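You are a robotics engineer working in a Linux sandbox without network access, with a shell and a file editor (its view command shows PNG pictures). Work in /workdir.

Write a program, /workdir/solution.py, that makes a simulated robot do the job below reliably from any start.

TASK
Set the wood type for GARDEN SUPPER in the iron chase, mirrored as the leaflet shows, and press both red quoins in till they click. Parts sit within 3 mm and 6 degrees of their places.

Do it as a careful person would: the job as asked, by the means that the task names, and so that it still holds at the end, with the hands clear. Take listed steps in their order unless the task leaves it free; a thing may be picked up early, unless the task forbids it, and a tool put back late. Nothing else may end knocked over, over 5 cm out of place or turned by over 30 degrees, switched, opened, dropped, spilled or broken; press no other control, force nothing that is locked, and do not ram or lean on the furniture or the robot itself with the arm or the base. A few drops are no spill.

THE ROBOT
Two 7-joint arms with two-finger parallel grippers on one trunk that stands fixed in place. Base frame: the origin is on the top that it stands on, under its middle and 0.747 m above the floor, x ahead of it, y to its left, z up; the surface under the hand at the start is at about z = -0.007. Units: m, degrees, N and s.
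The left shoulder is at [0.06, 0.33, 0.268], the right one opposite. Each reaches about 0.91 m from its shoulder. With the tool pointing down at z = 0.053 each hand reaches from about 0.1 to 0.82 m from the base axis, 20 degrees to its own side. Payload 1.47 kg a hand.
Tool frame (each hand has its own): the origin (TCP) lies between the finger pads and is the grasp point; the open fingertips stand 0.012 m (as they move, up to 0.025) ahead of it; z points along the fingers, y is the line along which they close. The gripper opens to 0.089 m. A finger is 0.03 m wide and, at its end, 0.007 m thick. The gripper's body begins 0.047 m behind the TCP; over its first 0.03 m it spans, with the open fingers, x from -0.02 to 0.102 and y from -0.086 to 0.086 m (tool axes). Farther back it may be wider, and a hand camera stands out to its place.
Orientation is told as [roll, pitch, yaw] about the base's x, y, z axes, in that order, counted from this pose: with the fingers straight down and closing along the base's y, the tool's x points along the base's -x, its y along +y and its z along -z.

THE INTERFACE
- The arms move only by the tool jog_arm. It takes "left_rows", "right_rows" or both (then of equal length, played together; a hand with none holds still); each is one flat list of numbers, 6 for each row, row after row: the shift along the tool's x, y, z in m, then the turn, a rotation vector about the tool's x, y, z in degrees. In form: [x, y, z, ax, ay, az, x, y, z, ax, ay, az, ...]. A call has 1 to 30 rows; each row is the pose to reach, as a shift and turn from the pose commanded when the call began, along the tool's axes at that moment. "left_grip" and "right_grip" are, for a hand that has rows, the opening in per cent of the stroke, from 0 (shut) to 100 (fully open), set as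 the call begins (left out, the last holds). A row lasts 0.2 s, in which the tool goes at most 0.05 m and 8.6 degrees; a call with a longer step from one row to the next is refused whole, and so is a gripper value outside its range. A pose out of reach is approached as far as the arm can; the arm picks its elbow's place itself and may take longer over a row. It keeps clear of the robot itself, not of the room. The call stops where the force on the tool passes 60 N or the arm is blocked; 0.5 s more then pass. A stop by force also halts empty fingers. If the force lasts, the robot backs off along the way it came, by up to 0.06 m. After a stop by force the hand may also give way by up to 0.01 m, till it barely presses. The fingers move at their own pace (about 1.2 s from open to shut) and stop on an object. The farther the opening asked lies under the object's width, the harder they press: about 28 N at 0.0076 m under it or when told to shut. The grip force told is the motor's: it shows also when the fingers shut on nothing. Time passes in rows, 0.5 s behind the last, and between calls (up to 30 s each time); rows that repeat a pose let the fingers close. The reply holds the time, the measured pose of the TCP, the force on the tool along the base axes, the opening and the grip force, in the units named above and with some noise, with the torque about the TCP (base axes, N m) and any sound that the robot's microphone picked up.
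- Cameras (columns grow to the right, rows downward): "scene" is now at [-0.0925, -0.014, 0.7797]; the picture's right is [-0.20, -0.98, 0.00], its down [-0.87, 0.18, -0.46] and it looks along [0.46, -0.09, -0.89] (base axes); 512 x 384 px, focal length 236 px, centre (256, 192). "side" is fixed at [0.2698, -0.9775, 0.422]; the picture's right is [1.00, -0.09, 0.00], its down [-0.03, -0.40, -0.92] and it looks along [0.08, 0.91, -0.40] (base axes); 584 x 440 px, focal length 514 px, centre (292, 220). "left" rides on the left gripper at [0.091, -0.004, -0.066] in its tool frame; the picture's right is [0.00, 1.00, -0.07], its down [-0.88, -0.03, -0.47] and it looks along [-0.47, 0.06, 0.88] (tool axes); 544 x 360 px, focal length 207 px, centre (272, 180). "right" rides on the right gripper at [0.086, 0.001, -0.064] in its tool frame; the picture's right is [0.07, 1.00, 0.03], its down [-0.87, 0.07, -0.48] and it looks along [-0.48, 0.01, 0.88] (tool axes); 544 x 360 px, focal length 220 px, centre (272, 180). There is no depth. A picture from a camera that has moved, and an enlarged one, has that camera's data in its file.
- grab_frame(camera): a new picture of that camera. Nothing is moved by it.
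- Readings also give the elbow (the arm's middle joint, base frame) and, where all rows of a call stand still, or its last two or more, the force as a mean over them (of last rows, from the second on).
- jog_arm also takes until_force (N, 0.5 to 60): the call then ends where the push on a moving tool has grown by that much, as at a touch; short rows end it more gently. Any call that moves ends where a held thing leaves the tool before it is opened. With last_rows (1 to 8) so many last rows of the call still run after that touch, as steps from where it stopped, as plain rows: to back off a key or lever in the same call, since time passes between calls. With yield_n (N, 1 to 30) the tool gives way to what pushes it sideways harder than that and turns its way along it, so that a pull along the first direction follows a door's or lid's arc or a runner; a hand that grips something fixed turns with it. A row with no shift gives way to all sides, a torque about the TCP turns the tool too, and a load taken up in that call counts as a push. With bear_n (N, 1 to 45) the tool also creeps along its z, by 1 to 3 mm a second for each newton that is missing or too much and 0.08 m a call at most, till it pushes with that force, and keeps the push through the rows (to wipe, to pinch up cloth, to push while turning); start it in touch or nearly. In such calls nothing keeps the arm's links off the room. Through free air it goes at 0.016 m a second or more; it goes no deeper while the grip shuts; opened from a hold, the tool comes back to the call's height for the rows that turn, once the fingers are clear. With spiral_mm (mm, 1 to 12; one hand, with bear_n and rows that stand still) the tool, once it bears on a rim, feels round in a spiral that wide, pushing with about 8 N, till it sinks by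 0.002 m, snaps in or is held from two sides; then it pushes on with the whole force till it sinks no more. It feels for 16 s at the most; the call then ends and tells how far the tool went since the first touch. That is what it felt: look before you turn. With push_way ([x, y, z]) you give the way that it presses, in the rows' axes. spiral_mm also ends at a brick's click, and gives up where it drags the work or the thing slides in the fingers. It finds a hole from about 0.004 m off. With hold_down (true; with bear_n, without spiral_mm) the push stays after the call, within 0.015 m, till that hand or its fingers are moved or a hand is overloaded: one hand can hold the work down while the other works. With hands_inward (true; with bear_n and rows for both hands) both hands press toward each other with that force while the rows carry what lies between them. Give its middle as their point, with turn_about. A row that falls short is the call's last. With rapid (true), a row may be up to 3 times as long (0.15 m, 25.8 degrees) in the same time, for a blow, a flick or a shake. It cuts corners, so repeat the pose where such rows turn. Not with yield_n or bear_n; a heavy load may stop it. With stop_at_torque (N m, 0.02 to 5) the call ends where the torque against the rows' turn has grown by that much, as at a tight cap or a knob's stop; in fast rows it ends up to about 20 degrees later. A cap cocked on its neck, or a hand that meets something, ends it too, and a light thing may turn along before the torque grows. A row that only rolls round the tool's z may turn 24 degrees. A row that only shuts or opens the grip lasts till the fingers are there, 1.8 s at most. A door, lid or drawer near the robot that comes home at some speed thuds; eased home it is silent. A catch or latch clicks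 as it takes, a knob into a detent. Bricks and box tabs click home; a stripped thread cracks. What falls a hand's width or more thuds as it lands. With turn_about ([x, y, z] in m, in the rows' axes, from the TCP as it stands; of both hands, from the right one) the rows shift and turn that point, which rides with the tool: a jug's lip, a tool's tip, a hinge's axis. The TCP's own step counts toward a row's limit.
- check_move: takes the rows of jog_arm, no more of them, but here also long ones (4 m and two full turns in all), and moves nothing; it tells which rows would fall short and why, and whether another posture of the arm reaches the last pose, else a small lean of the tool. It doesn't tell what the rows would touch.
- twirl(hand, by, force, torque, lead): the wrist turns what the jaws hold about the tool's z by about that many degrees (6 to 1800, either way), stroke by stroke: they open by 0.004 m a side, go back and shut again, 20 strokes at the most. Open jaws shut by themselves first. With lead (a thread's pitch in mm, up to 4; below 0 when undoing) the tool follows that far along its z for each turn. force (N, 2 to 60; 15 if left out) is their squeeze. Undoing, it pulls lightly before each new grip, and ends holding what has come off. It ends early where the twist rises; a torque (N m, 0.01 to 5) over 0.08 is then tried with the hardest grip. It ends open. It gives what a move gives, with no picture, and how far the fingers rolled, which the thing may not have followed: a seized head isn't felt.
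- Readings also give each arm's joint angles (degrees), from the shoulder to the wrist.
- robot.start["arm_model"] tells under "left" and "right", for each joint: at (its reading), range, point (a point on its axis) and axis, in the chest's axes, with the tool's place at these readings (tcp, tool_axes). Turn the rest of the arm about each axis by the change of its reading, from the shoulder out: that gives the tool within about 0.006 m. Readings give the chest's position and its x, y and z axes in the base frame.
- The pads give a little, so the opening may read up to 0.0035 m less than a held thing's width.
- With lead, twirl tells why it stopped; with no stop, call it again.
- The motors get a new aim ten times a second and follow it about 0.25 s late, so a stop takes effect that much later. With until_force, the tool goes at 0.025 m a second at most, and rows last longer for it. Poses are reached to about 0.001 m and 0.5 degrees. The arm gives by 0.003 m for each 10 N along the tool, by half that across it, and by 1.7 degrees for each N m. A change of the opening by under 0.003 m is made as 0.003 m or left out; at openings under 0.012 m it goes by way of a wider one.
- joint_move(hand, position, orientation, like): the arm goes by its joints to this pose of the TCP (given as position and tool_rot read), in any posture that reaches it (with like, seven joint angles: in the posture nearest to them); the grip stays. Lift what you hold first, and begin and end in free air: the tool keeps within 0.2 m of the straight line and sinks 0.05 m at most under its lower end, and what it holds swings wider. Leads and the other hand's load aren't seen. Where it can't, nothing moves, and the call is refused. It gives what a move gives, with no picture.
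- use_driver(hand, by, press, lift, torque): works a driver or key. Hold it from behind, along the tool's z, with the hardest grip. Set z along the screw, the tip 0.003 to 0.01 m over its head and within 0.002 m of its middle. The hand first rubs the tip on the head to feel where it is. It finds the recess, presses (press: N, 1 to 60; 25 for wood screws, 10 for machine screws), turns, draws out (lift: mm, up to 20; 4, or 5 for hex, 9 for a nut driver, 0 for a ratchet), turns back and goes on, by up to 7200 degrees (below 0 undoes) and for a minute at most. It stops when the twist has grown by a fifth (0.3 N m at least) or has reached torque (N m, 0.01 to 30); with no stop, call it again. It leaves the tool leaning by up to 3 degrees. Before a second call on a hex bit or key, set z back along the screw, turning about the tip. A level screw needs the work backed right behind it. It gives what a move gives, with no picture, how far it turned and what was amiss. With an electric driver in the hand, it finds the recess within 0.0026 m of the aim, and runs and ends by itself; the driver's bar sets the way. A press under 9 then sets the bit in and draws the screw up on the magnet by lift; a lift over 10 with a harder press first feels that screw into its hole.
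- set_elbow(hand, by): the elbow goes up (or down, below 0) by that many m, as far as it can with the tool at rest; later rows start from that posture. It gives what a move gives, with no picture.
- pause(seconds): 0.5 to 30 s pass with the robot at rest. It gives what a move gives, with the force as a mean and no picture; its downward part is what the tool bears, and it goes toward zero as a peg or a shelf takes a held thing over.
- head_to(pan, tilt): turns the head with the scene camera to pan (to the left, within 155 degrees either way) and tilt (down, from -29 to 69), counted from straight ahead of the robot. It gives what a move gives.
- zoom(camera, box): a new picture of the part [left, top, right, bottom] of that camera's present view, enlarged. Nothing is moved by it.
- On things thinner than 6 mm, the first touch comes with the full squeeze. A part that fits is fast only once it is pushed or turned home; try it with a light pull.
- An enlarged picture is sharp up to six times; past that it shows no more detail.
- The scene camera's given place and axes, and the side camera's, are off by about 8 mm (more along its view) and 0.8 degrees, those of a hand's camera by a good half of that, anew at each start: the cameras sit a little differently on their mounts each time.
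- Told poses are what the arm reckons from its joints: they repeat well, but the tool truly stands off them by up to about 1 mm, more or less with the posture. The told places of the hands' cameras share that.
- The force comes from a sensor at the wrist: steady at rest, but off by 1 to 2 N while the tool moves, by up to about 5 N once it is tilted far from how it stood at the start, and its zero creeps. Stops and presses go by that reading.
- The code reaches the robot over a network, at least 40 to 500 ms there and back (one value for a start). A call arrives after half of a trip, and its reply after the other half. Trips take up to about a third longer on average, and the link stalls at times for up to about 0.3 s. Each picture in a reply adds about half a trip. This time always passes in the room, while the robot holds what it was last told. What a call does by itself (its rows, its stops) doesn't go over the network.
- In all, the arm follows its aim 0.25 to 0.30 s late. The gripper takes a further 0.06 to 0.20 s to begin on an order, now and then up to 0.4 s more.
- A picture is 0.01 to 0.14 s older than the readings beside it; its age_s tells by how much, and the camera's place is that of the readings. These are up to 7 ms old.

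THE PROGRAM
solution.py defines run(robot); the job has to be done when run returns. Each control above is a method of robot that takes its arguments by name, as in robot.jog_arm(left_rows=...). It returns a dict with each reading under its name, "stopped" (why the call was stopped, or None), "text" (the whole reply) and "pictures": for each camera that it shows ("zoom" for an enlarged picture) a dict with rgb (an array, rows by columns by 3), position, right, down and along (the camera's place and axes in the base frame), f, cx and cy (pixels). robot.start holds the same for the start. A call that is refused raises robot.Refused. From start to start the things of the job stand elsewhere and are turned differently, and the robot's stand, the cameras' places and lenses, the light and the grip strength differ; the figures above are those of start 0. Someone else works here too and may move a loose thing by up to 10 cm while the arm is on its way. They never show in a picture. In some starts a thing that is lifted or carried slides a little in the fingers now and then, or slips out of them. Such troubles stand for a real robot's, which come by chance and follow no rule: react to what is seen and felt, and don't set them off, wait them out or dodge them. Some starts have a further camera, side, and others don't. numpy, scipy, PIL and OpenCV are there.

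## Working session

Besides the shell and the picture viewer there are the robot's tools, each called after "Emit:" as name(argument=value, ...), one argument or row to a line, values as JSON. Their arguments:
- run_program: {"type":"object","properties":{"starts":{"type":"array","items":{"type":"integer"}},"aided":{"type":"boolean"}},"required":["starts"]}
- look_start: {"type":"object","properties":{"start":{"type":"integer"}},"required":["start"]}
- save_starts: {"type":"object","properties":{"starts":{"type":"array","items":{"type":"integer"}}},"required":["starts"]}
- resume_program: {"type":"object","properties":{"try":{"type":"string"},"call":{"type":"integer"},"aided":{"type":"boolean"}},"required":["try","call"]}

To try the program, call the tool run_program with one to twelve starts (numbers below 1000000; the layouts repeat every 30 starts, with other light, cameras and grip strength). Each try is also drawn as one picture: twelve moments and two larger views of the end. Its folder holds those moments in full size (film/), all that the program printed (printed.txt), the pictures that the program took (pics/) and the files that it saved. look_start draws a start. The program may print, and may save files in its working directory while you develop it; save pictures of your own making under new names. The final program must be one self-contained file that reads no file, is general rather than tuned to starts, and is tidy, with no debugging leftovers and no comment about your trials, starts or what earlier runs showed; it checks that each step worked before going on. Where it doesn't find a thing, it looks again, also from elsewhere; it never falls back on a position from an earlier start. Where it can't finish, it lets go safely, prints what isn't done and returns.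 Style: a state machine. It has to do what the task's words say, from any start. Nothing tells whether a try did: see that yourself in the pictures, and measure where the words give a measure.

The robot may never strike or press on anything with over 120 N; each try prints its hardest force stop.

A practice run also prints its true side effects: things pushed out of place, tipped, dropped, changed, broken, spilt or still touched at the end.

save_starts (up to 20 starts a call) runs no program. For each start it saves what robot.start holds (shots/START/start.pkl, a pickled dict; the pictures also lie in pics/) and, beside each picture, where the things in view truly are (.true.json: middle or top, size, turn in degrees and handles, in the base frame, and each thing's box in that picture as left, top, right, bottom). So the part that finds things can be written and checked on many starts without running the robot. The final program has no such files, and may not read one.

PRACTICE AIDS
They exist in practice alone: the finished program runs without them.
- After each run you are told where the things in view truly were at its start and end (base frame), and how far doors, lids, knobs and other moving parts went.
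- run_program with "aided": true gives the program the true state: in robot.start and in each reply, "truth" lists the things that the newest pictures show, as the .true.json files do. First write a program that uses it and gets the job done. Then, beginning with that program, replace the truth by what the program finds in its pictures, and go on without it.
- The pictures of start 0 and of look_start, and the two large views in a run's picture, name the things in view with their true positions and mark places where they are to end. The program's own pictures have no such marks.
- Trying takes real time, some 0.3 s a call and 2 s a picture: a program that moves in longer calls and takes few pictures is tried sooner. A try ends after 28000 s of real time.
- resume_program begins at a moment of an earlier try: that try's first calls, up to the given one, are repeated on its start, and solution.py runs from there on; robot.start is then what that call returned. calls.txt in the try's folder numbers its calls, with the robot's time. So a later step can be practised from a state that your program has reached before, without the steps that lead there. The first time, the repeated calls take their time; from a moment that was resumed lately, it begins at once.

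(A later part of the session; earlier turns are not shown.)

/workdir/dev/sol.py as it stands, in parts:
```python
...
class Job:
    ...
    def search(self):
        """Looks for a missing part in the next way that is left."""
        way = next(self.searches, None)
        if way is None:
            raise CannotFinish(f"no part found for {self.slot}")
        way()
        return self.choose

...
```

```bash
cd /workdir && cat src/c_view.py
```

```text
# ---------------------------------------------------------------- pictures and edge fitting

def redness(rgb):
    return (rgb[..., 0] - rgb[..., 1:].max(axis=-1)) / (rgb[..., 0] + 10)


def woodness(rgb, shade_proof=0.55):
    """High on bare wood and low on a glyph, also in shade and glare."""
    return np.log(rgb[..., 0] + 6) - shade_proof * np.log(rgb[..., 2] + 6)


class View:
    """A picture with its camera. `mount` corrects the told camera pose; `screens` hide what is behind them."""

    def __init__(self, picture, mount=None, screens=()):
        axes = np.stack([picture["right"], picture["down"], picture["along"]], axis=1)
        self.told = shift(*picture["position"])
        self.told[:3, :3] = Rotation.from_matrix(axes).as_matrix()
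        self.mount = np.eye(4) if mount is None else mount
        self.screens = list(screens)
        self.focal = picture["f"]
        self.centre = np.array([picture["cx"], picture["cy"]]) - 0.5
        self.rgb = cv2.GaussianBlur(np.asarray(picture["rgb"], np.float32), (0, 0), 0.8)
        self.size = np.array(self.rgb.shape[1::-1])

    @property
    def pose(self):
        return self.told @ self.mount

    @property
    def eye(self):
        return self.pose[:3, 3]

    def told_from(self, frame):
        """The same view, with all places told in that frame."""
        view = copy.copy(self)
        view.told, view.screens = inv(frame) @ self.told, [box.moved(inv(frame)) for box in self.screens]
        return view

    def project(self, points):
        local = apply(inv(self.pose), points)
        return self.centre + self.focal * local[..., :2] / np.maximum(local[..., 2:], 1e-3)

    def on_level(self, pixels, z):
        """Where the rays of these pixels meet the level z."""
        flat = (np.asarray(pixels, float) - self.centre) / self.focal
        rays = np.concatenate([flat, np.ones_like(flat[..., :1])], axis=-1) @ self.pose[:3, :3].T
        return self.eye + rays * (z - self.eye[2]) / np.minimum(rays[..., 2:], -0.05)

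    def pixel_size(self, point):
        return apply(inv(self.pose), point)[2] / self.focal

    def frames(self, points, margin=3):
        pixels = self.project(points)
        return ((pixels >= margin) & (pixels <= self.size - 1 - margin)).all(axis=-1)

    def shows(self, points, screens=()):
        seen = self.frames(points)
        for box in itertools.chain(self.screens, screens):
            seen &= ~box.hides(points, self.eye)
        return seen

    def sample(self, pixels):
        return cv2.remap(self.rgb, pixels.astype(np.float32), None, cv2.INTER_LINEAR,
                         borderMode=cv2.BORDER_REPLICATE)

    def colours(self, points):
        batches = np.array_split(self.project(points), len(points) // 30000 + 1)
        return np.concatenate([self.sample(pixels[None])[0] for pixels in batches])

    def flatten(self, plane, columns, rows, step):
        """The picture laid out on the x-y plane of a pose: x along the columns, y along the rows."""
        x, y = np.meshgrid(np.arange(columns) - (columns - 1) / 2, np.arange(rows) - (rows - 1) / 2)
        return self.sample(self.project(apply(plane, np.stack([x, y, 0 * x], axis=-1) * step)))


class Edges:
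    """The picture's edges that lie nearest to the outline of a shape, searched within `reach` pixels."""

    def __init__(self, view, shape, pose, reach, screens=()):
        points, tangents, tones, lines = shape.outline(apply(inv(pose), view.eye), reach > 4)
        seen = view.shows(apply(pose, points), screens)
        self.points, self.tangents, self.tones, self.lines = points[seen], tangents[seen], tones[seen], lines[seen]
        pixels = view.project(apply(pose, self.points))
        along = unit(view.project(apply(pose, self.points + self.tangents * 1e-4)) - pixels)
        self.normals = along[:, ::-1] * [1, -1]
        self.offsets, self.found = np.zeros(len(pixels)), np.zeros(len(pixels), bool)
        if len(pixels):
            self._search(view, pixels, along, reach)
        self.pixels = pixels + self.normals * self.offsets[:, None]

    def _search(self, view, pixels, along, reach):
        steps = np.arange(-np.ceil(2 * reach) - 2, np.ceil(2 * reach) + 3) / 2
        across = pixels[:, None] + steps[None, :, None] * self.normals[:, None]
        profile = np.mean([view.sample(across + k * along[:, None]) for k in (-1.5, 0, 1.5)], axis=0)
        profile = np.dstack([profile, -60 * woodness(profile, 0.8), -60 * woodness(profile, 0.4), 100 * redness(profile)])
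        slope = profile[:, 2:] - profile[:, :-2]
        pooled, count = slope.copy(), np.ones(len(slope))
        for k in (-2, -1, 1, 2):
            same = np.roll(self.lines, k) == self.lines
            pooled += np.roll(slope, k, axis=0) * same[:, None, None]
            count += same
        strength = np.choose(self.tones[:, None], [norm(pooled[..., :3]), *np.moveaxis(pooled[..., 3:], -1, 0)])
        strength = strength / count[:, None]
        before, here, after = strength[:, :-2], strength[:, 1:-1], strength[:, 2:]
        merit = ((here >= before) & (here > after)) * here * np.exp(-(steps[2:-2] / reach) ** 2 * 1.5)
        best = np.arange(len(merit)), merit.argmax(axis=1)
        bend = before[best] - 2 * here[best] + after[best] - 1e-6
        self.offsets = steps[2:-2][best[1]] + np.clip((before[best] - after[best]) / bend, -1, 1) / 4
        self.found = (merit[best] > 0) & (here[best] > 1.0 + 2.0 / np.sqrt(count))

    def hits(self, within=0.9):
        return self.found & (abs(self.offsets) < within)


def fit_edges(views, shape, pose, reach, loose, screens=()):
    """Moves a shape onto the edges in the views, from up to `reach` metres off.

    `loose` tells how far each unknown may be off: x, y, z (mm) and turns about them (degrees), then,
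    if given, the size (per cent) and the camera's mount (mm, degrees), which is set in the views.
    Returns the pose, which includes any change of size, and the share of the outline found there.
    """
    spread = np.zeros(13)
    spread[:len(loose)] = loose
    spread *= [MM] * 3 + [np.pi / 180] * 3 + [0.01] + [MM] * 3 + [np.pi / 180] * 3
    gone = np.zeros(13)
    for part in (1, 1, 0.7, 0.5, 0.3, 0.15, 0, 0):
        reaches = [max(2.0, part * reach / view.pixel_size(pose[:3, 3])) for view in views]
        edges = [Edges(view, shape, pose, r, screens) for view, r in zip(views, reaches)]
        for _ in range(3):
            matrix, pull = np.eye(13), -gone
            for view, edge, r in zip(views, edges, reaches):
                slopes, misses = _edge_equations(view, edge, pose)
                slopes = slopes * spread
                weights = edge.found / (1 + (misses / (0.25 * r)) ** 2) / (0.5 * r) ** 2
                matrix = matrix + slopes.T @ (slopes * weights[:, None])
                pull = pull - slopes.T @ (misses * weights)
            step = np.linalg.solve(matrix, pull)
            gone = gone + step
            step = step * spread
            grow = np.diag([1 + step[6]] * 3 + [1])
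            pose = placed(turn(*np.degrees(step[3:6])) @ pose @ grow, pose[:3, 3] + step[:3])
            for view in views:
                view.mount = view.mount @ shift(*step[7:10]) @ turn(*np.degrees(step[10:]))
    hits = np.concatenate([Edges(view, shape, pose, 2.5, screens).hits() for view in views])
    return pose, hits.sum() / max(len(hits), 30)


def _edge_equations(view, edge, pose):
    camera = view.pose
    points = apply(pose, edge.points)
    local = apply(inv(camera), points)
    misses = ((view.project(points) - edge.pixels) * edge.normals).sum(axis=1)
    depth = -(edge.normals * local[:, :2]).sum(axis=1, keepdims=True) / local[:, 2:]
    by_local = np.hstack([edge.normals, depth]) * view.focal / local[:, 2:]
    by_point = by_local @ camera[:3, :3].T
    arms = points - pose[:3, 3]
    return np.hstack([by_point, np.cross(arms, by_point), (arms * by_point).sum(axis=1, keepdims=True),
                      -by_local, -np.cross(local, by_local)]), misses


def outline_match(views, shape, pose, screens=()):
    """The share of a shape's edges that the pictures show; a short edge counts as much as a long one."""
    shares = []
    for view in views:
        edges = Edges(view, shape, pose, 2.5, screens)
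        hits = edges.hits(max(1.0, 0.35 * MM / view.pixel_size(pose[:3, 3])))
        shares += [hits[edges.lines == line].mean() for line in set(edges.lines) if (edges.lines == line).sum() > 2]
    return sum(shares) / max(len(shares), 4 * len(views))


def edge_maps(view, point, slack):
    """How clearly each pixel lies within `slack` of an edge, for 12 directions; and the maps' scale."""
    shrink = min(1.0, view.pixel_size(point) / (0.5 * MM))
    dy, dx = np.gradient(np.log(cv2.resize(view.rgb, None, fx=shrink, fy=shrink, interpolation=cv2.INTER_AREA) + 12),
                         axis=(0, 1))
    x, y = np.meshgrid(np.arange(-4, 5), np.arange(-4, 5))
    maps = []
    for angle in np.arange(12) * np.pi / 12:
        cos, sin = np.cos(angle), np.sin(angle)
        line = np.exp(-(x * cos + y * sin) ** 2 - (x * x + y * y) / 16)
        maps.append(norm(cv2.filter2D(dx * cos + dy * sin, -1, line / line.sum())))
    maps = np.array(maps, np.float32)
    maps = np.maximum(maps - np.roll(maps, 6, axis=0), 0) / (maps + 0.03)
    spread = np.ones((2 * int(slack * shrink / view.pixel_size(point)) + 1,) * 2)
    return np.array([(one + cv2.dilate(one, spread)) / 2 for one in maps]), shrink


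def sweep(views, boxes, offsets, slack):
    """Slides boxes by the offsets. Returns, for each box and offset, how well the rim of its z face lies on edges."""
    scores = np.zeros((len(boxes), len(offsets)))
    for view in views:
        maps, shrink = edge_maps(view, boxes[0].pose[:3, 3], slack)
        maps = np.pad(maps, ((0, 0), (1, 1), (1, 1)))
        moves = (offsets @ view.pose[:3, :3]).T.astype(np.float32)
        for score, box in zip(scores, boxes):
            rim = [line_points(a, b, np.sqrt(norm(b - a) * 0.6 * MM)) for a, b in rectangle((0, 0), box.half[:2], box.half[2])]
            points, ways = join_lines(rim)[:2]
            along = view.project(apply(box.pose, points + ways * MM)) - view.project(apply(box.pose, points))
            directions = np.round(np.arctan2(along[:, :1], -along[:, 1:]) * 12 / np.pi).astype(int) % 12
            local = apply(inv(view.pose) @ box.pose, points).T.astype(np.float32)[:, :, None] + moves[:, None]
            depths = np.maximum(local[2], 1 * MM)
            columns, rows = (np.clip((local[k] / depths * view.focal + float(view.centre[k]) + 0.5) * shrink + 1,
                                     0, maps.shape[2 - k] - 1).astype(int) for k in (0, 1))
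            score += maps[directions, rows, columns].mean(axis=0) / len(views)
    return scores


def best_places(scores, offsets, count, spacing):
    """The best (box number, offset) pairs of a sweep that lie that far from each other."""
    best, places = scores.max(axis=0), []
    while len(places) < count and best.max() > 0:
        at = best.argmax()
        places.append((scores[:, at].argmax(), offsets[at]))
        best = best * (norm(offsets - offsets[at]) > spacing)
    return places


def split_size(pose):
    """A pose that includes a change of size, as a rigid pose and that factor."""
    factor = norm(pose[:3, 0])
    return pose @ np.diag([1 / factor] * 3 + [1]), factor


def red_patches(view, z, smallest, largest):
    """Red patches of about that area, as (pose with x along the patch, length, width) on the level z."""
    red = cv2.GaussianBlur(redness(view.rgb), (0, 0), 1.0)
    patches = []
    for level in (0.65, 0.55, 0.45, 0.35, 0.25):
        for contour in cv2.findContours((red > level).astype(np.uint8), cv2.RETR_LIST, cv2.CHAIN_APPROX_NONE)[0]:
            if len(contour) < 16 or cv2.contourArea(contour, True) > 0:
                continue
            points = (view.on_level(contour[:, 0], z)[:, :2] / MM).astype(np.float32)
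            middle, sides, angle = cv2.minAreaRect(points)
            area = cv2.contourArea(cv2.convexHull(points)) * MM ** 2
            pose = shift(middle[0] * MM, middle[1] * MM, z) @ turn(z=angle + 90 * (sides[1] > sides[0]))
            if smallest < area < largest and all(apart(pose, p[0]) > 2 * MM for p in patches):
                patches.append((pose, max(sides) * MM, min(sides) * MM))
    return patches


# ---------------------------------------------------------------- finding the chase and the leaflet

def find_chase(view, shape, z, contents=()):
    """The chase's pose from its two red seats and its walls, or None."""
    seats = [p for p, length, _ in red_patches(view, z, 2e-4, 14e-4) if 0.03 < length < 0.065]
    best, best_share = None, 0.55
    for one, other in itertools.permutations(seats, 2):
        way = other[:3, 3] - one[:3, 3]
        if not 0.055 < norm(way) < 0.085 or min(abs(unit(way) @ p[:3, 0]) for p in (one, other)) < 0.96:
            continue
        middle = (one[:3, 3] + other[:3, 3]) / 2
        for factor in (2 * SEAT[0] * shape.scale / norm(way), 1.0):
            guess = shift(*view.eye + (middle - view.eye) * factor) @ turn(z=np.degrees(np.arctan2(way[1], way[0])))
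            guess = guess @ shift(y=-SEAT[1] * shape.scale)
            pose, _ = fit_edges([view], shape, guess, 12 * MM, (30, 30, 30, 0.2, 0.2, 5))
            screens = [box.moved(pose) for box in contents]
            pose, share = fit_edges([view], shape, pose, 2 * MM, (10, 10, 10, 1, 1, 2), screens)
            if share > best_share:
                best, best_share = pose, share
        if best_share > 0.85:
            break
    return best


def fit_chase(view, shape, guess, contents):
    """The chase, moved onto the edges; and the share found of its edges along x or along y, whichever is less."""
    screens = [box.grown(1.5 * MM).moved(guess) for box in contents]
    pose, _ = fit_edges([view], shape, guess, 2.5 * MM, (2, 2, 0.3, 0, 0, 1), screens)
    edges = Edges(view, shape, pose, 2.5, screens)
    hits = edges.hits(max(0.9, 0.45 * MM / view.pixel_size(pose[:3, 3])))
    return pose, min(hits[along].sum() / max(along.sum(), 20) for along in abs(edges.tangents[:, :2].T) > 0.5)


def follow_chase(view, shape, last, contents):
    """The best fit of the chase close to its last pose."""
    fits = [fit_chase(view, shape, last, contents)]
    if fits[0][1] < 0.85:
        fits += [fit_chase(view, shape, last @ shift(*offset), contents) for offset in grid((-3, 3), (-3, 3)) * MM]
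    return max(fits, key=lambda fit: fit[1] + 0.05 * (fit is fits[0]))


def search_chase(view, shape, last, contents):
    """The best fit of a chase that may have been moved from its last pose; the view has to show most of it."""
    poses = [last @ turn(z=yaw) for yaw in range(-24, 25, 3)]
    offsets = grid(*[np.arange(-0.11, 0.11, 3 * MM)] * 2, [0])
    scores = sum(sweep([view], [Box(pose, (*half, shape.height)) for pose in poses], offsets, 2 * MM)
                 for half in (shape.inner, shape.outer))
    fits = [fit_chase(view, shape, shift(*offset) @ poses[number], contents)
            for number, offset in best_places(scores, offsets, 16, 5 * MM)]
    return max(follow_chase(view, shape, last, contents), *fits, key=lambda fit: fit[1] + 0.1 * (apart(fit[0], last) < 5 * MM))


def calibrate(views, shape, z):
    """Works out the mount of the camera that took these views of the chase.

    Returns the chase's pose, its size against the shape's, the share of its edges found and the mount; or None.
    """
    sightings = [(view, find_chase(view, shape, z)) for view in views]
    sightings = [(view, pose) for view, pose in sightings if pose is not None]
    if len(sightings) < 4:
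        return None
    corners = shape.bounds.corners()
    first = sightings[0][1]

    def unpack(x):
        return shift(*x[:3] * MM) @ first @ turn(z=x[3]), 1 + x[4] / 100, shift(*x[5:8] * MM) @ turn(*x[8:])

    def misses(x):
        pose, factor, mount = unpack(x)
        seen = [apply(view.told @ mount, apply(inv(view.pose) @ p, corners) * factor) for view, p in sightings]
        return np.r_[np.ravel(seen - apply(levelled(pose), corners * factor)) / MM, x[5:8] / 10, x[8:]]

    pose, factor, mount = unpack(least_squares(misses, np.zeros(11), loss="soft_l1").x)
    views = [view for view, _ in sightings]
    for view in views:
        view.mount = mount
    pose = levelled(pose) @ np.diag([factor] * 3 + [1])
    pose, share = fit_edges(views, shape, pose, 1.5 * MM, (5, 5, 5, 0, 0, 2, 2, 3, 3, 3, 0.3, 0.3, 0.3))
    return *split_size(pose), share, views[0].mount


def find_leaflet(view, chase, table):
    """The room that the leaflet takes up behind the chase, as a box; or None."""
    shape = LeafletShape()
    poses = [shift(*chase[:2, 3], table) @ turn(z=yaw) @ turn(y=LEAFLET_LEAN - 90) @ np.diag([size] * 3 + [1])
             for yaw in range(-16, 17, 2) for size in np.arange(0.85, 1.16, 0.05)]
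    offsets = grid(np.arange(0.12, 0.36, 0.005), np.arange(-0.15, 0.15, 0.005), [0])
    scores = sweep([view], [Box(pose @ shift(shape.half[0]), shape.half) for pose in poses], offsets, 5 * MM)
    fits = [fit_edges([view], shape, shift(*offset) @ poses[number], 12 * MM, (10, 10, 0, 0, 3, 2, 3))
            for number, offset in best_places(scores, offsets, 4, 0.015)]
    pose, share = max(fits, key=lambda fit: fit[1], default=(None, 0))
    if share < 0.4:
        return None
    pose, size = split_size(pose @ shape.bounds.pose)
    return Box(pose, shape.bounds.half * size)
```

```bash
cd /workdir && cat dev/tail.py dev/fake.py; cat lg.sh seg.sh; ls runs | tail -30
```

```text
# ================================================================ development tracing (not in the final program)
import time, pickle, traceback, functools
np.set_printoptions(precision=1, suppress=True, linewidth=200)
J = None; NCALL = [0]; TRUTH = []
def P(*a): print('%d|%.0f' % (NCALL[0], J.link.readings['clock'] if J else 0), *a)
def tk(t):
    k = t['name'].replace('letter ', '').replace(' block', '').replace('spacing ', ''); return k.upper() if len(k) == 1 else k
def desc(p):
    if p is None: return 'None'
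    s = '%s %.2f %s yaw%.0f tilt%.0f%s' % (p.kind, p.score, (p.pose[:3, 3] * 1e3).round().astype(int), yaw_of(p.pose), np.degrees(np.arccos(np.clip(p.pose[2, 2], -1, 1))), '' if p.faced else ' UNFACED')
    T = [t for t in J.link.readings.get('truth') or [] if tk(t) == p.kind and norm(np.array(t['centre']) - p.pose[:3, 3]) < .03]
    if T: s += ' err%s y%.0f T%d' % ((p.box.pose[:3, 3] - T[0]['centre']) * 1e3, wrap(2 * (yaw_of(p.pose) - T[0]['yaw'])) / 2 if p.shape.reversible else wrap(yaw_of(p.pose) - T[0]['yaw']), T[0]['tilt'])
    return s
def hook(cls, name, after, before=None):
    f = getattr(cls, name)
    @functools.wraps(f)
    def g(self, *a, **k):
        b = before(self, *a) if before else None
        r = f(self, *a, **k); after(self, r, b, *a, **k); return r
    setattr(cls, name, g)
def _call(s, r, b, control, **k):
    NCALL[0] += 1
    if r.get('stopped') and 'as much as was asked' not in r['stopped']: P('  STOP', control, r['stopped'][:150])
    for l in r['text'].splitlines():
        if l.startswith('heard'): P('  HEARD', l)
        if 'short' in l: P('  SHORT', control, l[:170])
hook(Link, 'call', _call)
def _view(s, v, b, pic):
    v.id = NCALL[0]
    META[v.id] = dict(mount=v.mount, screens=[(x.pose, x.half) for x in v.screens], pic={k: x for k, x in pic.items() if k != 'rgb'})
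    cv2.imwrite('v%04d.png' % v.id, np.asarray(pic['rgb'])[:, :, ::-1])
META = {}
hook(Camera, '_view', _view)
def ch(s): return '%s %.2f' % (s.bench.chase[:3, 3] * 1e3, yaw_of(s.bench.chase))
def F(s): return s.bench.chase[:3, :3].T @ s.grasp.arm.force
hook(Job, 'calibrate_hand', lambda s, r, b, a: P('cal', a.name, round(r, 4), ch(s)))
hook(Job, 'survey', lambda s, r, b: P('survey', '; '.join('%s %.2f (%.0f,%.0f)%s' % (p.kind, p.score, *p.pose[:2, 3] * 1e3, '' if p.upright else 'L') for p in s.bench.loose), 'leaflet', (s.bench.fixtures[-1].pose @ shift(-s.bench.fixtures[-1].half[0], 0, s.bench.fixtures[-1].half[2]))[:3, 3] * 1e3))
hook(Job, 'look_at', lambda s, r, b, e: P('LOOK', s.slot, '->', desc(r)))
hook(Job, 'look_around', lambda s, r, b, p: P('  around', np.array(p) * 1e3, [desc(x)[:24] for x in r]))
hook(Job, 'look_for_tumbled', lambda s, r, b, sh, p, rad: P('  tumbled', p[:2, 3] * 1e3, desc(r)))
hook(Job, 'pick', lambda s, r, b: P('  pick', s.grasp.arm.name, 'cost %.1f lean %.0f open %.1f w %.1f/%.1f' % (s.grasp.cost, np.degrees(np.arccos(min(1, -s.grasp.tool[2, 2]))), (s.grasp.opening - s.grasp.width) * 500, s.grasp.arm.opening * 1e3, s.grasp.width * 1e3), '->', r.__name__ if s.grasp.rest is None or r.__name__ != 'lift' else 'aside %.0f' % s.grasp.progress))
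hook(Job, 'measure_grip', lambda s, r, b: P('  grip', r, 'score %.2f' % max(FITS[b[1]:]), len(FITS) - b[1], (inv(s.grasp.grip) - inv(b[0]))[:3, 3] * 1e3, rotvec(inv(s.grasp.grip) @ b[0]), 'tip %.1f at %.0f' % (s.fingertips()[:, 2].min() * 1e3, inv(s.grasp.grip)[0, 3] * 1e3), ' '.join(desc(Part(s.grasp.shape, s.grasp.arm.pose @ inv(s.grasp.grip), 0)).split('tilt')[1:])), lambda s: (s.grasp.grip, len(FITS)))
hook(Job, 'track_chase', lambda s, r, b, a: (P('  chase', r, ch(s), 'share', ' HIGH '.join('%.2f' % x for x in CS)), CS.clear()))
hook(Job, 'lower', lambda s, r, b, *a, **k: (not r or s.link.readings['stopped']) and P('  lower', r, np.array(a) * 1e3, s.held_offset() * 1e3, F(s)))
hook(Job, 'slide_left', lambda s, r, b, *a, **k: P('  slide', r is not None, s.held_offset() * 1e3, F(s)))
hook(Job, 'leave_part', lambda *a: None, lambda s: P('  leave', s.held_offset() * 1e3, F(s)))
hook(Job, 'sits', lambda s, r, b, slot, v, w: P('  sits', slot.kind, r, '%.2f' % LAST[0].score, (LAST[0].pose - slot.pose)[:3, 3] * 1e3, rotvec(LAST[0].pose)))
MOVES = []
hook(Arm, 'move', lambda s, r, b, *a, **k: MOVES.append((s.pose, s.force, bool(r))))
hook(Job, 'push', lambda s, r, b, arm, sl: P('  push', r, *['%s%s%s' % (apply(inv(s.bench.chase), m[0][:3, 3])[1:] * 1e3 - (1e3 * (sl[0].pose[1, 3] - sl[0].shape.half[1]), 24.4), (s.bench.chase[:3, :3].T @ m[1])[1:], '*' * m[2]) for m in MOVES[-4:-1]], round(arm.opening * 1e3, 1)))
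hook(Bench, '_go', lambda s, r, b, arm, goal, load: r or P('  NOGO', arm.name, goal[:3, 3] * 1e3, arm.joints, arm.solve(goal)))
hook(Arm, 'swing', lambda s, r, b, p, q: (r or abs(s.joints - q).max() > 12) and P('  swing', r, b, q, s.joints), lambda s, *a: s.joints)
for n in ('put_aside', 'recover', 'back_out', 'make_room', 'press_quoin', 'review', 'check_forme'):
    hook(Job, n, lambda *a: None, lambda s, n=n: P('  ' + n.upper()))
hook(Bench, '_unfold', lambda s, r, b, arm, sp: P('  UNFOLD', b, arm.joints), lambda s, arm, sp: arm.joints)
hook(Job, 'take_back', lambda s, r, b, sl: P('  TAKEBACK', sl))
hook(Job, 'let_go', lambda *a: None, lambda s: print(traceback.format_exc()[-900:]))
FITS = []; LAST = [None]; SHARES = []
_fp = fit_part; _fe = fit_edges
def fit_part(*a, **k):
    r = _fp(*a, **k); FITS.append(r.score); LAST[0] = r; return r
def fit_edges(*a, **k):
    r = _fe(*a, **k); SHARES.append(r[1]); return r
CS = []; _fc = follow_chase; _sc = search_chase
def follow_chase(*a):
    r = _fc(*a); CS.append(r[1]); return r
def search_chase(*a):
    r = _sc(*a); CS[-1] = r[1]; return r
DROPS = 0
def harness(robot):
    rng = np.random.default_rng(int(abs(robot.start['left_position'][0]) * 1e4) + int(robot.start['pictures']['scene']['rgb'].sum() % 1000))
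    plan = set(rng.choice(20, DROPS, replace=False).tolist()); edge = [bool(DROPS)]; carry = Job.carry
    def f(s):
        i = s.bench.slots.index(s.slot); g = s.grasp; arm = g.arm
        if s.slot.kind == 'strip' and edge[0]:
            edge[0] = False; g.rest = turn(x=75)
            for pose in itertools.islice(free_poses(s.bench, g, s.overview), 6):
                if s.bench.travel(arm, pose @ g.grip, g.load): break
        elif i in plan:
            plan.remove(i)
            pose = s.bench.chase @ shift(*rng.uniform(-.07, .07, 2), .036 + g.shape.half[2]) @ turn(z=rng.uniform(-60, 60)) @ turn(*rng.uniform(-12, 12, 2)) @ g.grip
            s.bench.travel(arm, shift(z=.012) @ pose, g.load)
        else: return carry(s)
        P('  DROP', s.slot, (inv(s.bench.chase) @ arm.pose)[:3, 3] * 1e3); arm.set_opening(arm.opening + .012); raise Slipped
    f.__name__ = 'carry'; Job.carry = f
def run(robot):
    harness(robot)
    global J
    t0 = time.time(); J = Job(robot)
    f = Link.call
    def limited(s, *a, **k):
        if NCALL[0] > LIMIT: raise RuntimeError('call limit')
        try: return f(s, *a, **k)
        except robot.Refused as e: P('  REFUSED', a, str(e)[:200]); raise
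    Link.call = limited
    try: J.run()
    except Exception: print(traceback.format_exc()[-1500:])
    finally:
        b = J.bench
        pickle.dump(dict(views=META, chase=b.chase, scale=b.scale, table=b.table), open('meta.pkl', 'wb'))
        print('real %.0f cpu %.0f' % (time.time() - t0, time.process_time()), 'set', sum(s.filled is not None for s in b.slots))
        print(' ' * 3000)
LIMIT = 1300
import pickle, sys, numpy as np
sys.path.insert(0, '/workdir/dev')
from sol import *
np.set_printoptions(precision=3, suppress=True, linewidth=200)
class Fake:
    class Refused(Exception): pass
    def __init__(s, n): s.start = pickle.load(open('/workdir/shots/%d/start.pkl' % n, 'rb'))
    def grab_frame(s, camera): return dict(s.start, text='')
def arms(n=0):
    link = Link(Fake(n)); return link, [Arm(link, k) for k in ('left', 'right')]
def load_run(path):
    M = pickle.load(open(path + '/meta.pkl', 'rb'))
    def view(i):
        m = M['views'][i]
        return View(dict(m['pic'], rgb=cv2.imread(path + '/v%04d.png' % i)[:, :, ::-1]), m['mount'], [Box(*s) for s in m['screens']])
    return M, view
def draw(v, parts, color=(0, 255, 0)):
    im = np.clip(v.rgb[:, :, ::-1], 0, 255).astype(np.uint8).copy()
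    for p in parts:
        for q in v.project(apply(p.pose, p.shape.outline(apply(inv(p.pose), v.eye), False)[0])): cv2.circle(im, (int(q[0] + .5), int(q[1] + .5)), 0, color, -1)
    return im
# condensed log: hides routine lines
grep -v '^\s*$' $1/printed.txt | grep -Ev '  chase True.*share [0-9.]*$|  leave |  slide True|sits .* True|grip True|pick .* cost [012]\.[0-9] lean [0-9]+ .*lift|REFUSED|  swing |LOOK.*tilt[0-9] |LOOK.*tilt0|LOOK.*tilt1[0-9] |REVIEW|RECOVER|  push True|PUT_ASIDE| cal |survey|SHORT|  around |PRESS_Q|CHECK_FORME|heard: snap' | sed 's/; the commanded pose.*//; s/(row \([0-9]\), place \([0-9]\))/\1.\2/' | awk '{k=$2 $3; if ($2=="tumbled" && $NF=="None") k="tn"; else if ($2!="NOGO") k=NR; if (k==last) {n++; next} if (n) print "   ... +" n; n=0; last=k; print}' | cut -c1-${2:-125}
grep -v '^\s*$' $1/printed.txt | grep -v 'REFUSED\|swing' | awk -F'|' "\$1>=$2&&\$1<=$3" | cut -c1-${4:-140}
023_start18
024_start33
024_start34
024_start37
024_start38
024_start39
024_start40
024_start41
024_start42
024_start47
024_start48
024_start49
024_start50
025_start14
025_start21
025_start22
025_start23
025_start24
025_start26
025_start33
025_start37
025_start40
025_start41
025_start48
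025_start49
026_start14
027_start14
028_start14
029_start14
030_start14
```

```bash
cd /workdir && cat dev/looks.py dev/lrun.py; grep -n 'def fit_part' -A32 src/d_find.py; grep -n 'def glyph_match' -A22 src/d_find.py
```

```text
import sys,glob,re,pickle,os; sys.path.insert(0,'/workdir/dev')
from fake import *
def cases(first=18):
    out=[]
    for d in sorted(glob.glob('/workdir/runs/0*')):
        if not os.path.exists(d+'/meta.pkl') or int(d.split('/')[-1][:3])<first: continue
        L=open(d+'/printed.txt').read().splitlines()
        for prev,l in zip(['']+L,L):
            m=re.match(r'(\d+)\|\d+ LOOK .*-> (\S+) (\S+) \[(.*?)\] yaw(\S+) tilt(\d+) err\[(.*?)\] y(\S+) T(\d+)',l)
            if m and 'tumbled' not in prev and m[2] in GLYPHS:
                out.append(dict(d=d,n=int(m[1]),kind=m[2],score=float(m[3]),pos=np.array(m[4].split(),float)*MM,yaw=float(m[5]),tilt=int(m[6]),err=np.array(m[7].split(),float),dy=float(m[8]),T=int(m[9])))
    return out
@lru_cache(8)
def run_of(d): return load_run(d)
def views_of(c):
    M,view=run_of(c['d']); return M,[view(i) for i in [i for i in sorted(M['views']) if i<=c['n']][-2:]]
if __name__=='__main__':
    C=cases(); print(len(C))
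    for i,c in enumerate(C):
        if abs(c['tilt']-c['T'])>3 or abs(c['dy'])>3 or c['T']>2: print(i,c['d'][-11:],c['n'],c['kind'],c['score'],'tilt',c['tilt'],'T',c['T'],c['err'],c['dy'])
from looks import *
from multiprocessing import Pool
import time
C=cases()
def work(i):
    c=C[i]; M,V=views_of(c); sh=part_shape(c['kind'],M['scale']); t0=time.process_time()
    top=c['pos']+(0,0,sh.half[2]+sh.relief)
    normals = unit(np.array([(0, 0, 1), (0.28, 0, 1), (-0.28, 0, 1), (0, 0.28, 1), (0, -0.28, 1)]))
    p=None
    for v in V:
        b=identify_block(v,top,normals,M['scale'])
        p=b and confirm_block(V,v,b)
        if p: break
    if not p: return i,None
    k=2 if sh.reversible else 1
    return i,(p.kind,p.score,np.degrees(np.arccos(min(1,p.pose[2,2])))-c['T'],wrap(k*(yaw_of(p.pose)-c['yaw']+c['dy']))/k,outline_match(V,Silhouette(p.shape),p.pose),min(glyph_match(v,p.shape,p.pose) for v in V),time.process_time()-t0)
if __name__=='__main__':
    R=Pool(2).map(work,range(len(C)),8)
    for i,r in R:
        c=C[i]
        if not r or r[0]!=c['kind'] or abs(r[2])>4.5 or abs(r[3])>2.5 or r[4]<.62 or r[5]<.7: print(i,c['d'][-11:],c['kind'],'T',c['T'],r and '%s %.2f dt %.0f dy %.0f sil %.2f gmin %.2f'%r[:6])
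    A=np.array([r[1:] for _,r in R if r]); print('score/dt/dy/sil/gmin/time'); print(np.percentile(abs(A),[5,50,95],axis=0))
117:def fit_part(views, shape, pose, reach, loose, screens=()):
118-    """The part, moved onto the edges in the views and scored."""
119-    pose, share = fit_edges(views, shape, pose, reach, loose, screens)
120-    if shape.relief:
121-        return Part(shape, pose, 0.7 * max(glyph_match(view, shape, pose, screens) for view in views) + 0.3 * share)
122-    return Part(shape, pose, outline_match(views, shape, pose, screens))
123-
124-
125-def best_of(parts, least=-1.0):
126-    return max((part for part in parts if part is not None and part.score > least), key=lambda p: p.score, default=None)
127-
128-
129-def body_colours(views, shape, pose):
130-    points = apply(pose, grid((-0.85, -0.4, 0, 0.4, 0.85), (-0.6, 0.6), (-0.6, 0.6)) * shape.half)
131-    return np.concatenate([view.colours(points) for view in views])
132-
133-
134-def identify_block(view, point, normals, scale):
135-    """The block whose glyph lies near that point and faces about one of these ways, or None."""
136-    guesses = glyph_guesses(view, point, normals[0], scale)
137-    if max((guess[0] for guess in guesses), default=0) < 0.45:
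138-        return None
139-    for normal in normals[1:]:
140-        guesses += glyph_guesses(view, point, normal, scale)
141-    guesses.sort(key=lambda guess: -guess[0])
142-    tried, found = [], []
143-    for match, kind, top in guesses:
144-        if match < max(0.6, guesses[0][0] - 0.12) or len(tried) == 4:
145-            break
146-        shape = part_shape(kind, scale)
147-        if any(kind == k and (shape.reversible or top[:3, 0] @ t[:3, 0] > 0.7) for k, t in tried):
148-            continue
149-        tried.append((kind, top))
103:def glyph_match(view, shape, pose, screens=()):
104-    """Correlation of the picture with the face of a block at that pose."""
105-    eye = apply(inv(pose), view.eye)
106-    x, y = np.meshgrid(*(np.arange(-h, h, 0.5 * MM) for h in shape.half[:2]))
107-    points = np.stack([x.ravel(), y.ravel(), np.full(x.size, shape.half[2] + shape.relief)], axis=1)
108-    ink, wood = shape.face_seen(points, (points - eye)[:, :2] / (eye - points)[:, 2:])
109-    points = apply(pose, points)
110-    used = (ink | wood) & view.shows(points, screens)
111-    if eye[2] < 0 or used.mean() < 0.5:
112-        return 0.0
113-    seen, expected = woodness(view.colours(points[used])), wood[used] * 1.0
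114-    return np.mean((seen - seen.mean()) * expected) / (np.hypot(seen.std(), 0.03) * expected.std() + 1e-9)
115-
116-
117-def fit_part(views, shape, pose, reach, loose, screens=()):
118-    """The part, moved onto the edges in the views and scored."""
119-    pose, share = fit_edges(views, shape, pose, reach, loose, screens)
120-    if shape.relief:
121-        return Part(shape, pose, 0.7 * max(glyph_match(view, shape, pose, screens) for view in views) + 0.3 * share)
122-    return Part(shape, pose, outline_match(views, shape, pose, screens))
123-
124-
125-def best_of(parts, least=-1.0):
```

```bash
cd /workdir && cat src/e_arm.py; grep -h ' grip ' runs/025_start21/printed.txt | head -20 | cut -c1-170
```

```text
# ---------------------------------------------------------------- the robot

DOWN = np.diag([-1.0, 1.0, -1.0, 1.0])  # the tool pointing down and closing along y
STROKE = 88.7 * MM
FINGER_HALF_WIDTH = 15 * MM
TIP_THICKNESS = 7.3 * MM
SHUT_TIP = 5.5 * MM                     # from the TCP to where a shut fingertip pushes
RIB_THICKNESS = 14 * MM                 # of a finger with the rib on its back
RIB_START = 7 * MM                      # from the fingertip
WRIST = np.array([(0, 0, -165, 42), (0, 0, -210, 42), (0, 0, -255, 45)]) * MM  # spheres, in the tool frame
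SLIP = "left the tool"                  # in the reason for a stop
MOST_INWARD = 98                        # degrees that an arm may turn toward the mast
MOST_FOLD = 168                         # degrees of the elbow, for a move by the joints
ELBOW_ROOM = 0.26                       # that an arm may take up outside its shoulder, where a wall may be


def tip_length(opening):
    """How far the fingertips stand ahead of the TCP; they swing on links."""
    return np.sqrt((55 * MM) ** 2 - (opening / 2 - 9 * MM) ** 2) - 30 * MM


def hand_spheres(opening):
    """Points and spheres (x, y, z, radius) that outline the hand, in the tool frame."""
    gap, tip = opening / 2, tip_length(opening)
    pad = grid(np.linspace(-1, 1, 7) * FINGER_HALF_WIDTH, (0, TIP_THICKNESS), np.arange(0, -33, -8) * MM, [0])
    rib = grid((-7.5 * MM, 0, 7.5 * MM), [RIB_THICKNESS], np.arange(0, -25, -6) * MM - RIB_START, [0])
    links = np.array([(-6, 8, -42, 11), (6, 8, -42, 11), (0, 26, -61, 12), (0, 38, -72, 12)]) * MM
    side = np.vstack([np.vstack([pad, rib, links]) + (0, gap, tip, 0), np.array([(0, 22, -72, 31), (0, 15, -112, 37)]) * MM])
    camera_and_motor = np.array([(95, 0, -78, 21), (60, 0, -110, 10), (-40, 0, -105, 26)]) * MM
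    return np.vstack([side, side * (1, -1, 1, 1), camera_and_motor, WRIST])


def finger_screens(opening):
    """What the fingers hide from the hand's camera, in the tool frame."""
    gap, tip = opening / 2, tip_length(opening)
    pieces = [(FINGER_HALF_WIDTH, -0.6 * MM, RIB_THICKNESS, 0), (17 * MM, -2 * MM, 45 * MM, 34 * MM)]
    return [Box.between((-x - MM, sign * (gap + inner), -0.1), (x + MM, sign * (gap + outer), tip + MM - start))
            for x, inner, outer, start in pieces for sign in (-1, 1)]


class Link:
    """The robot's controls, its newest readings, what it has heard and whether it has felt a thing slip out."""

    def __init__(self, robot):
        self.robot = robot
        self.readings = dict(robot.start)
        self.sounds = []
        self.slipped = False

    def call(self, control, **arguments):
        reply = getattr(self.robot, control)(**arguments)
        self.readings.update(reply)
        self.sounds += [line for line in reply["text"].splitlines() if line.startswith("heard")]
        self.slipped |= SLIP in (reply["stopped"] or "")
        return reply


class Camera:
    """One of the robot's cameras. `carrier` gives the pose of what it rides on, `screens` what rides along."""

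    def __init__(self, link, name, carrier=lambda: np.eye(4), screens=lambda: []):
        self.link, self.name, self.carrier, self.screens = link, name, carrier, screens
        self.mount = np.eye(4)
        self.frame = self.whole()
        self.on_carrier = inv(carrier()) @ self.frame.told

    def _view(self, picture):
        return View(picture, self.mount, [box.moved(self.carrier()) for box in self.screens()])

    def whole(self):
        return self._view(self.link.call("grab_frame", camera=self.name)["pictures"][self.name])

    def preview(self, carrier):
        """The camera's geometry with its carrier at that pose."""
        self.frame.told, self.frame.mount = carrier @ self.on_carrier, self.mount
        self.frame.screens = [box.moved(carrier) for box in self.screens()]
        return self.frame

    def close_up(self, points):
        """An enlarged picture of the part of the view that these points span."""
        pixels = self.preview(self.carrier()).project(points)
        low = np.clip(pixels.min(axis=0), 0, self.frame.size - 40)
        high = np.clip(pixels.max(axis=0), low + 40, self.frame.size)
        reply = self.link.call("zoom", camera=self.name, box=[int(edge) for edge in (*low, *high)])
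        return self._view(reply["pictures"]["zoom"])


class Arm:
    """One arm: its readings, its kinematics and its plain moves. `aim` follows the commanded pose."""

    def __init__(self, link, name):
        self.link, self.name = link, name
        model = link.readings["arm_model"][name]
        chest = shift(*link.readings["chest position"])
        chest[:3, :3] = Rotation.from_matrix(np.transpose(link.readings["chest axes"])).as_matrix()
        self.rest_joints, self.limits = np.array(model["at"]), np.array(model["range"])
        self.points, self.axes = apply(chest, model["point"]), unit(np.array(model["axis"]) @ chest[:3, :3].T)
        self.rest_tool = chest @ shift(*model["tcp"])
        self.rest_tool[:3, :3] @= Rotation.from_matrix(np.transpose(model["tool_axes"])).as_matrix()
        self.shoulder = self.points[0]
        self.side = np.sign(self.shoulder[1])
        self.camera = Camera(link, name, lambda: self.pose, lambda: finger_screens(self.opening))
        self.aim = self.pose

    def reading(self, what):
        return np.array(self.link.readings[f"{self.name}_{what}"], float)

    @property
    def pose(self):
        pose = shift(*self.reading("position"))
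        pose[:3, :3] = Rotation.from_euler("xyz", self.reading("tool_rot"), degrees=True).as_matrix()
        return pose @ DOWN

    @property
    def joints(self):
        return self.reading("joint angles")

    @property
    def opening(self):
        return float(self.reading("gripper_width"))

    @property
    def force(self):
        return self.reading("ft_force")

    def chain(self, joints):
        """The tool's pose at these joint angles, with a point on each joint's axis and the axes."""
        rotation, offset, points, axes = np.eye(3), np.zeros(3), [], []
        for point, axis, angle in zip(self.points, self.axes, np.radians(joints - self.rest_joints)):
            points.append(rotation @ point + offset)
            axes.append(rotation @ axis)
            rotation = rotation @ cv2.Rodrigues(axis * angle)[0]
            offset = points[-1] - rotation @ point
        moved = shift(*offset)
        moved[:3, :3] = rotation
        return moved @ self.rest_tool, np.array(points), np.array(axes)

    def solve(self, pose):
        """Joint angles for a pose, with the elbow up and in; None if it is out of reach."""
        out = apply(pose, (0, 0, -0.25)) - self.shoulder
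        inward = self.axes[0, 2] * np.degrees(np.arctan2(out[1], out[0]))
        best, best_slack = None, 1.0
        for twist in (0, 25, -25, 50, -50) if inward < MOST_INWARD else ():
            joints = np.array([inward - twist, 0, twist, 115, 0, 65, 0])
            joints[6] = yaw_of(inv(self.chain(joints)[0]) @ pose) * np.sign(self.axes[6] @ self.rest_tool[:3, 2])
            joints = self.solve_near(joints, pose)
            if joints is not None and self.elbow_gap(joints) > 0 and self.slack(joints) > best_slack:
                best, best_slack = joints, self.slack(joints) + 3
            if best_slack > 12:
                break
        return best

    def solve_near(self, joints, pose):
        """Joint angles for a pose that are near these and have the same twist of the upper arm; or None."""
        for _ in range(20):
            tool, points, axes = self.chain(joints)
            miss = np.r_[pose[:3, 3] - tool[:3, 3], 0.2 * cv2.Rodrigues(pose[:3, :3] @ tool[:3, :3].T)[0].ravel()]
            if norm(miss) < 0.3 * MM:
                return wrap(joints - self.limits.mean(axis=1)) + self.limits.mean(axis=1)
            slopes = np.hstack([np.cross(axes, tool[:3, 3] - points), 0.2 * axes]).T * [1, 1, 0, 1, 1, 1, 1]
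            step = np.degrees(slopes.T @ np.linalg.solve(slopes @ slopes.T + 1e-4 * np.eye(6), miss))
            joints = joints + step * min(1, 30 / abs(step).max())
        return None

    def slack(self, joints):
        """Degrees left to the nearest end of a joint, or till the wrist is all but stretched."""
        return min((joints - self.limits[:, 0]).min(), (self.limits[:, 1] - joints).min(), joints[5] - 8)

    def elbow_gap(self, joints):
        """How much of the room outside the shoulder the upper arm and the elbow leave free."""
        out = (self.chain(joints)[1][2:4, 1] - self.shoulder[1]) * self.side
        return ELBOW_ROOM - max(out + (0.06, 0.11))

    def _rows(self, poses):
        legs = [inv(self.aim) @ pose for pose in poses]
        return {f"{self.name}_rows": [float(value) for leg in legs for value in (*leg[:3, 3], *rotvec(leg))]}

    def move(self, *path, step=0.04, opening=None, **options):
        """Moves the tool through these poses on straight lines. Returns why it was stopped, or None."""
        poses = [self.aim]
        for start, end in zip((self.aim, *path), path):
            count = int(max(norm(end[:3, 3] - start[:3, 3]) / step, angle_between(start, end) / 8)) + 1
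            poses += [between(start, end, k / count) for k in range(1, count + 1)]
        if opening is not None:
            options[f"{self.name}_grip"] = float(np.clip(100 * opening / STROKE, 0, 100))
        for first in range(1, len(poses), 30):
            rows = poses[first:first + 30]
            stopped = self.link.call("jog_arm", **self._rows(rows), **options)["stopped"]
            if stopped:
                self.aim = self._nearest_on(poses) if "row's line" in stopped else self.pose
                return stopped
            self.aim = rows[-1]
        return None

    def _nearest_on(self, poses):
        here = self.pose
        steps = [between(a, b, part) for a, b in zip(poses, poses[1:]) for part in np.linspace(0, 1, 11)]
        return min(steps, key=lambda pose: norm(pose[:3, 3] - here[:3, 3]) + 0.02 * np.linalg.norm((pose - here)[:3, :3]))

    def set_opening(self, opening):
        """Opens or shuts the fingers and waits for them."""
        for _ in range(3):
            before = self.opening
            self.move(self.aim, opening=opening)
            if abs(self.opening - opening) < 2 * MM or abs(self.opening - before) < 0.3 * MM or self.squeezes:
                return

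    def shut_on(self, width):
        """Shuts the fingers; returns whether they hold something of that width."""
        self.set_opening(width - 10 * MM)
        return self.squeezes and abs(self.opening - width) < 3.5 * MM

    @property
    def squeezes(self):
        return self.reading("grasp_force") > 8

    def reaches(self, *path):
        return "fall short" not in self.link.call("check_move", **self._rows(path))["text"]

    def swing(self, pose, joints):
        """Goes to a pose by the joints. Returns why it did not get there, or None."""
        angles = Rotation.from_matrix((pose @ DOWN)[:3, :3]).as_euler("xyz", degrees=True)
        try:
            stopped = self.link.call("joint_move", hand=self.name, position=pose[:3, 3].tolist(),
                                     orientation=angles.tolist(), like=joints.tolist())["stopped"]
        except self.link.robot.Refused:
            return "refused"
        self.aim = self.pose if stopped else pose
        return stopped
65|120   grip True score 0.73 45 [ 2.3 -0.4 -2.5] [-0.   1.8 -0.1] tip 8.2 at 8 2 err[-0.5  2.1  2.6] y-0 T0
87|155   grip True score 0.69 45 [ 1.  -0.1 -1.2] [ 0.8 -0.4  0.2] tip 9.8 at 9 1 err[-0.6  1.5  1. ] y-1 T0
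109|193   grip False score 0.67 45 [ 3.2 -0.1 -1.7] [0.3 0.7 0.3] tip 8.8 at -3 1 err[ 0.  -2.6  1.9] y-1 T0
132|231   grip False score 0.64 45 [ 3.9 -0.3 -2.6] [-0.4  1.9 -0. ] tip 8.3 at -2 2 err[ 0.  -3.8  2.4] y1 T0
155|269   grip False score 0.63 45 [ 2.4 -0.5 -3. ] [0.5 0.8 0.4] tip 8.5 at -4 1 err[-0.5 -2.2  2.2] y-1 T0
178|306   grip False score 0.65 45 [ 3.3 -0.4 -2.2] [-0.1  1.1  0. ] tip 9.2 at -3 1 err[ 0.  -2.5  1.9] y-0 T0
201|345   grip False score 0.65 45 [ 2.9 -0.2 -1.8] [-0.7  0.9 -0.5] tip 8.7 at -3 1 err[-0.5 -3.1  2.1] y0 T0
224|382   grip False score 0.65 45 [ 3.7 -0.5 -3. ] [-0.3  1.4 -0.2] tip 8.2 at -3 1 err[-0.4 -3.5  2.3] y1 T0
247|420   grip False score 0.65 45 [ 3.5 -0.3 -2.1] [-0.1  1.2 -0.3] tip 9.0 at -3 1 err[-0.3 -3.7  2.6] y-0 T0
270|457   grip False score 0.63 45 [ 2.5 -0.2 -2.2] [0.6 1.4 0.5] tip 8.6 at -4 1 err[-0.2 -2.7  2.4] y-1 T0
293|494   grip False score 0.64 45 [ 3.5 -0.4 -2.5] [-0.6  1.  -0.8] tip 8.4 at -3 1 err[ 0.2 -2.6  2.3] y1 T0
316|533   grip False score 0.66 45 [ 3.2 -0.3 -1.8] [0.1 1.3 0.1] tip 8.9 at -3 1 err[-0.4 -2.4  2. ] y-0 T0
339|571   grip False score 0.66 45 [ 3.2 -0.4 -1.7] [-0.1  1.  -0.3] tip 8.9 at -3 1 err[ 0.1 -2.2  1.9] y1 T0
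362|607   grip False score 0.67 45 [ 3.8 -0.3 -2.9] [-0.1  1.9 -0.2] tip 7.6 at -2 2 err[-0.3 -4.1  2.8] y1 T0
385|642   grip False score 0.67 45 [ 3.2 -0.4 -1.5] [0.  1.2 0.1] tip 8.9 at -3 1 err[-0.1 -3.1  1.9] y-0 T0
408|678   grip False score 0.64 45 [ 5.6 -0.2 -3.5] [0.2 2.2 0.6] tip 7.1 at -1 2 err[-0.4 -4.7  3.6] y-1 T0
431|715   grip False score 0.67 45 [ 4.8 -0.3 -2.6] [-0.1  2.3 -0.2] tip 7.7 at -1 2 err[-0.5 -4.5  2.7] y0 T0
454|752   grip False score 0.69 45 [ 4.6 -0.4 -2.7] [-0.4  1.6 -0.2] tip 7.9 at -2 2 err[-0.1 -3.7  2. ] y1 T0
477|789   grip False score 0.67 45 [ 4.1 -0.2 -1.8] [-0.   1.9 -0.2] tip 8.7 at -2 2 err[-0.6 -3.7  3. ] y1 T0
500|825   grip False score 0.65 45 [ 3.6 -0.  -2.6] [-0.7  1.  -0.7] tip 8.5 at -3 1 err[-0.6 -2.4  2.5] y0 T0
```

```bash
cd /workdir && cat > dev/gstat.py <<'E'
import re,glob,numpy as np,sys
np.set_printoptions(precision=2,suppress=True)
for d in sorted(glob.glob('runs/'+sys.argv[1])):
    kind=None; R=[]
    for l in open(d+'/printed.txt'):
        m=re.search(r'LOOK .*-> (\S+) ',l)
        if m: kind=m[1]
        m=re.search(r'grip (\w+) score (\S+) (\d+) \[(.*?)\] \[(.*?)\].*err\[(.*?)\]',l)
        if m and len(kind)==1: R.append([float(m[2]),int(m[3]),*map(float,m[4].split()),float(m[6].split()[2])])
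    if R: print(d[5:],len(R),np.median(R,axis=0))
E
python3 dev/gstat.py '02[45]*'
```

```text
024_start33 8 [ 0.81  1.    0.1   0.3   0.5  -0.05]
024_start34 10 [ 0.81  1.    0.3   0.1   0.4  -1.15]
024_start37 10 [ 0.83  1.    0.3   0.1  -0.45  0.75]
024_start38 10 [ 0.79  1.    0.    0.05 -0.1   1.3 ]
024_start39 10 [ 0.81  1.    0.15  0.3  -0.3  -0.1 ]
024_start40 5 [ 0.77 45.    0.3  -0.2   0.4   0.2 ]
024_start41 10 [ 0.79  1.    0.25 -0.1   0.4  -0.35]
024_start42 10 [ 0.81  1.    0.25 -0.2   0.    0.45]
024_start47 10 [0.81 1.   0.4  0.15 0.1  0.25]
024_start48 1 [ 0.79  1.   -0.7  -0.1   0.2  -0.1 ]
024_start49 10 [ 0.79 24.    0.4  -0.1   0.25  0.4 ]
024_start50 10 [ 0.8   1.    0.6  -0.3   0.35 -0.1 ]
025_start14 16 [ 0.73 45.    0.45 -0.1  -0.5  -0.2 ]
025_start21 37 [ 0.66 45.    3.5  -0.2  -2.4   2.4 ]
025_start22 10 [ 0.71 45.    0.6  -0.25 -0.4   0.35]
025_start23 10 [ 0.76 45.    0.95  0.1  -0.6   1.05]
025_start24 11 [ 0.76 45.    0.6  -0.1  -0.8   2.2 ]
025_start26 11 [ 0.71 45.    0.8   0.2  -1.1   1.1 ]
025_start33 10 [ 0.74 45.    1.1   0.25 -0.65  0.8 ]
025_start37 10 [ 0.74 45.    0.95  0.   -0.95  0.95]
025_start40 11 [ 0.72 45.    1.   -0.2  -0.3   0.9 ]
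025_start41 10 [ 0.75 45.    0.85 -0.1  -0.3   0.3 ]
025_start48 12 [ 0.69 45.    1.25  0.1  -1.15  0.45]
025_start49 21 [ 0.76 45.    0.7   0.1  -0.4   1.1 ]
```

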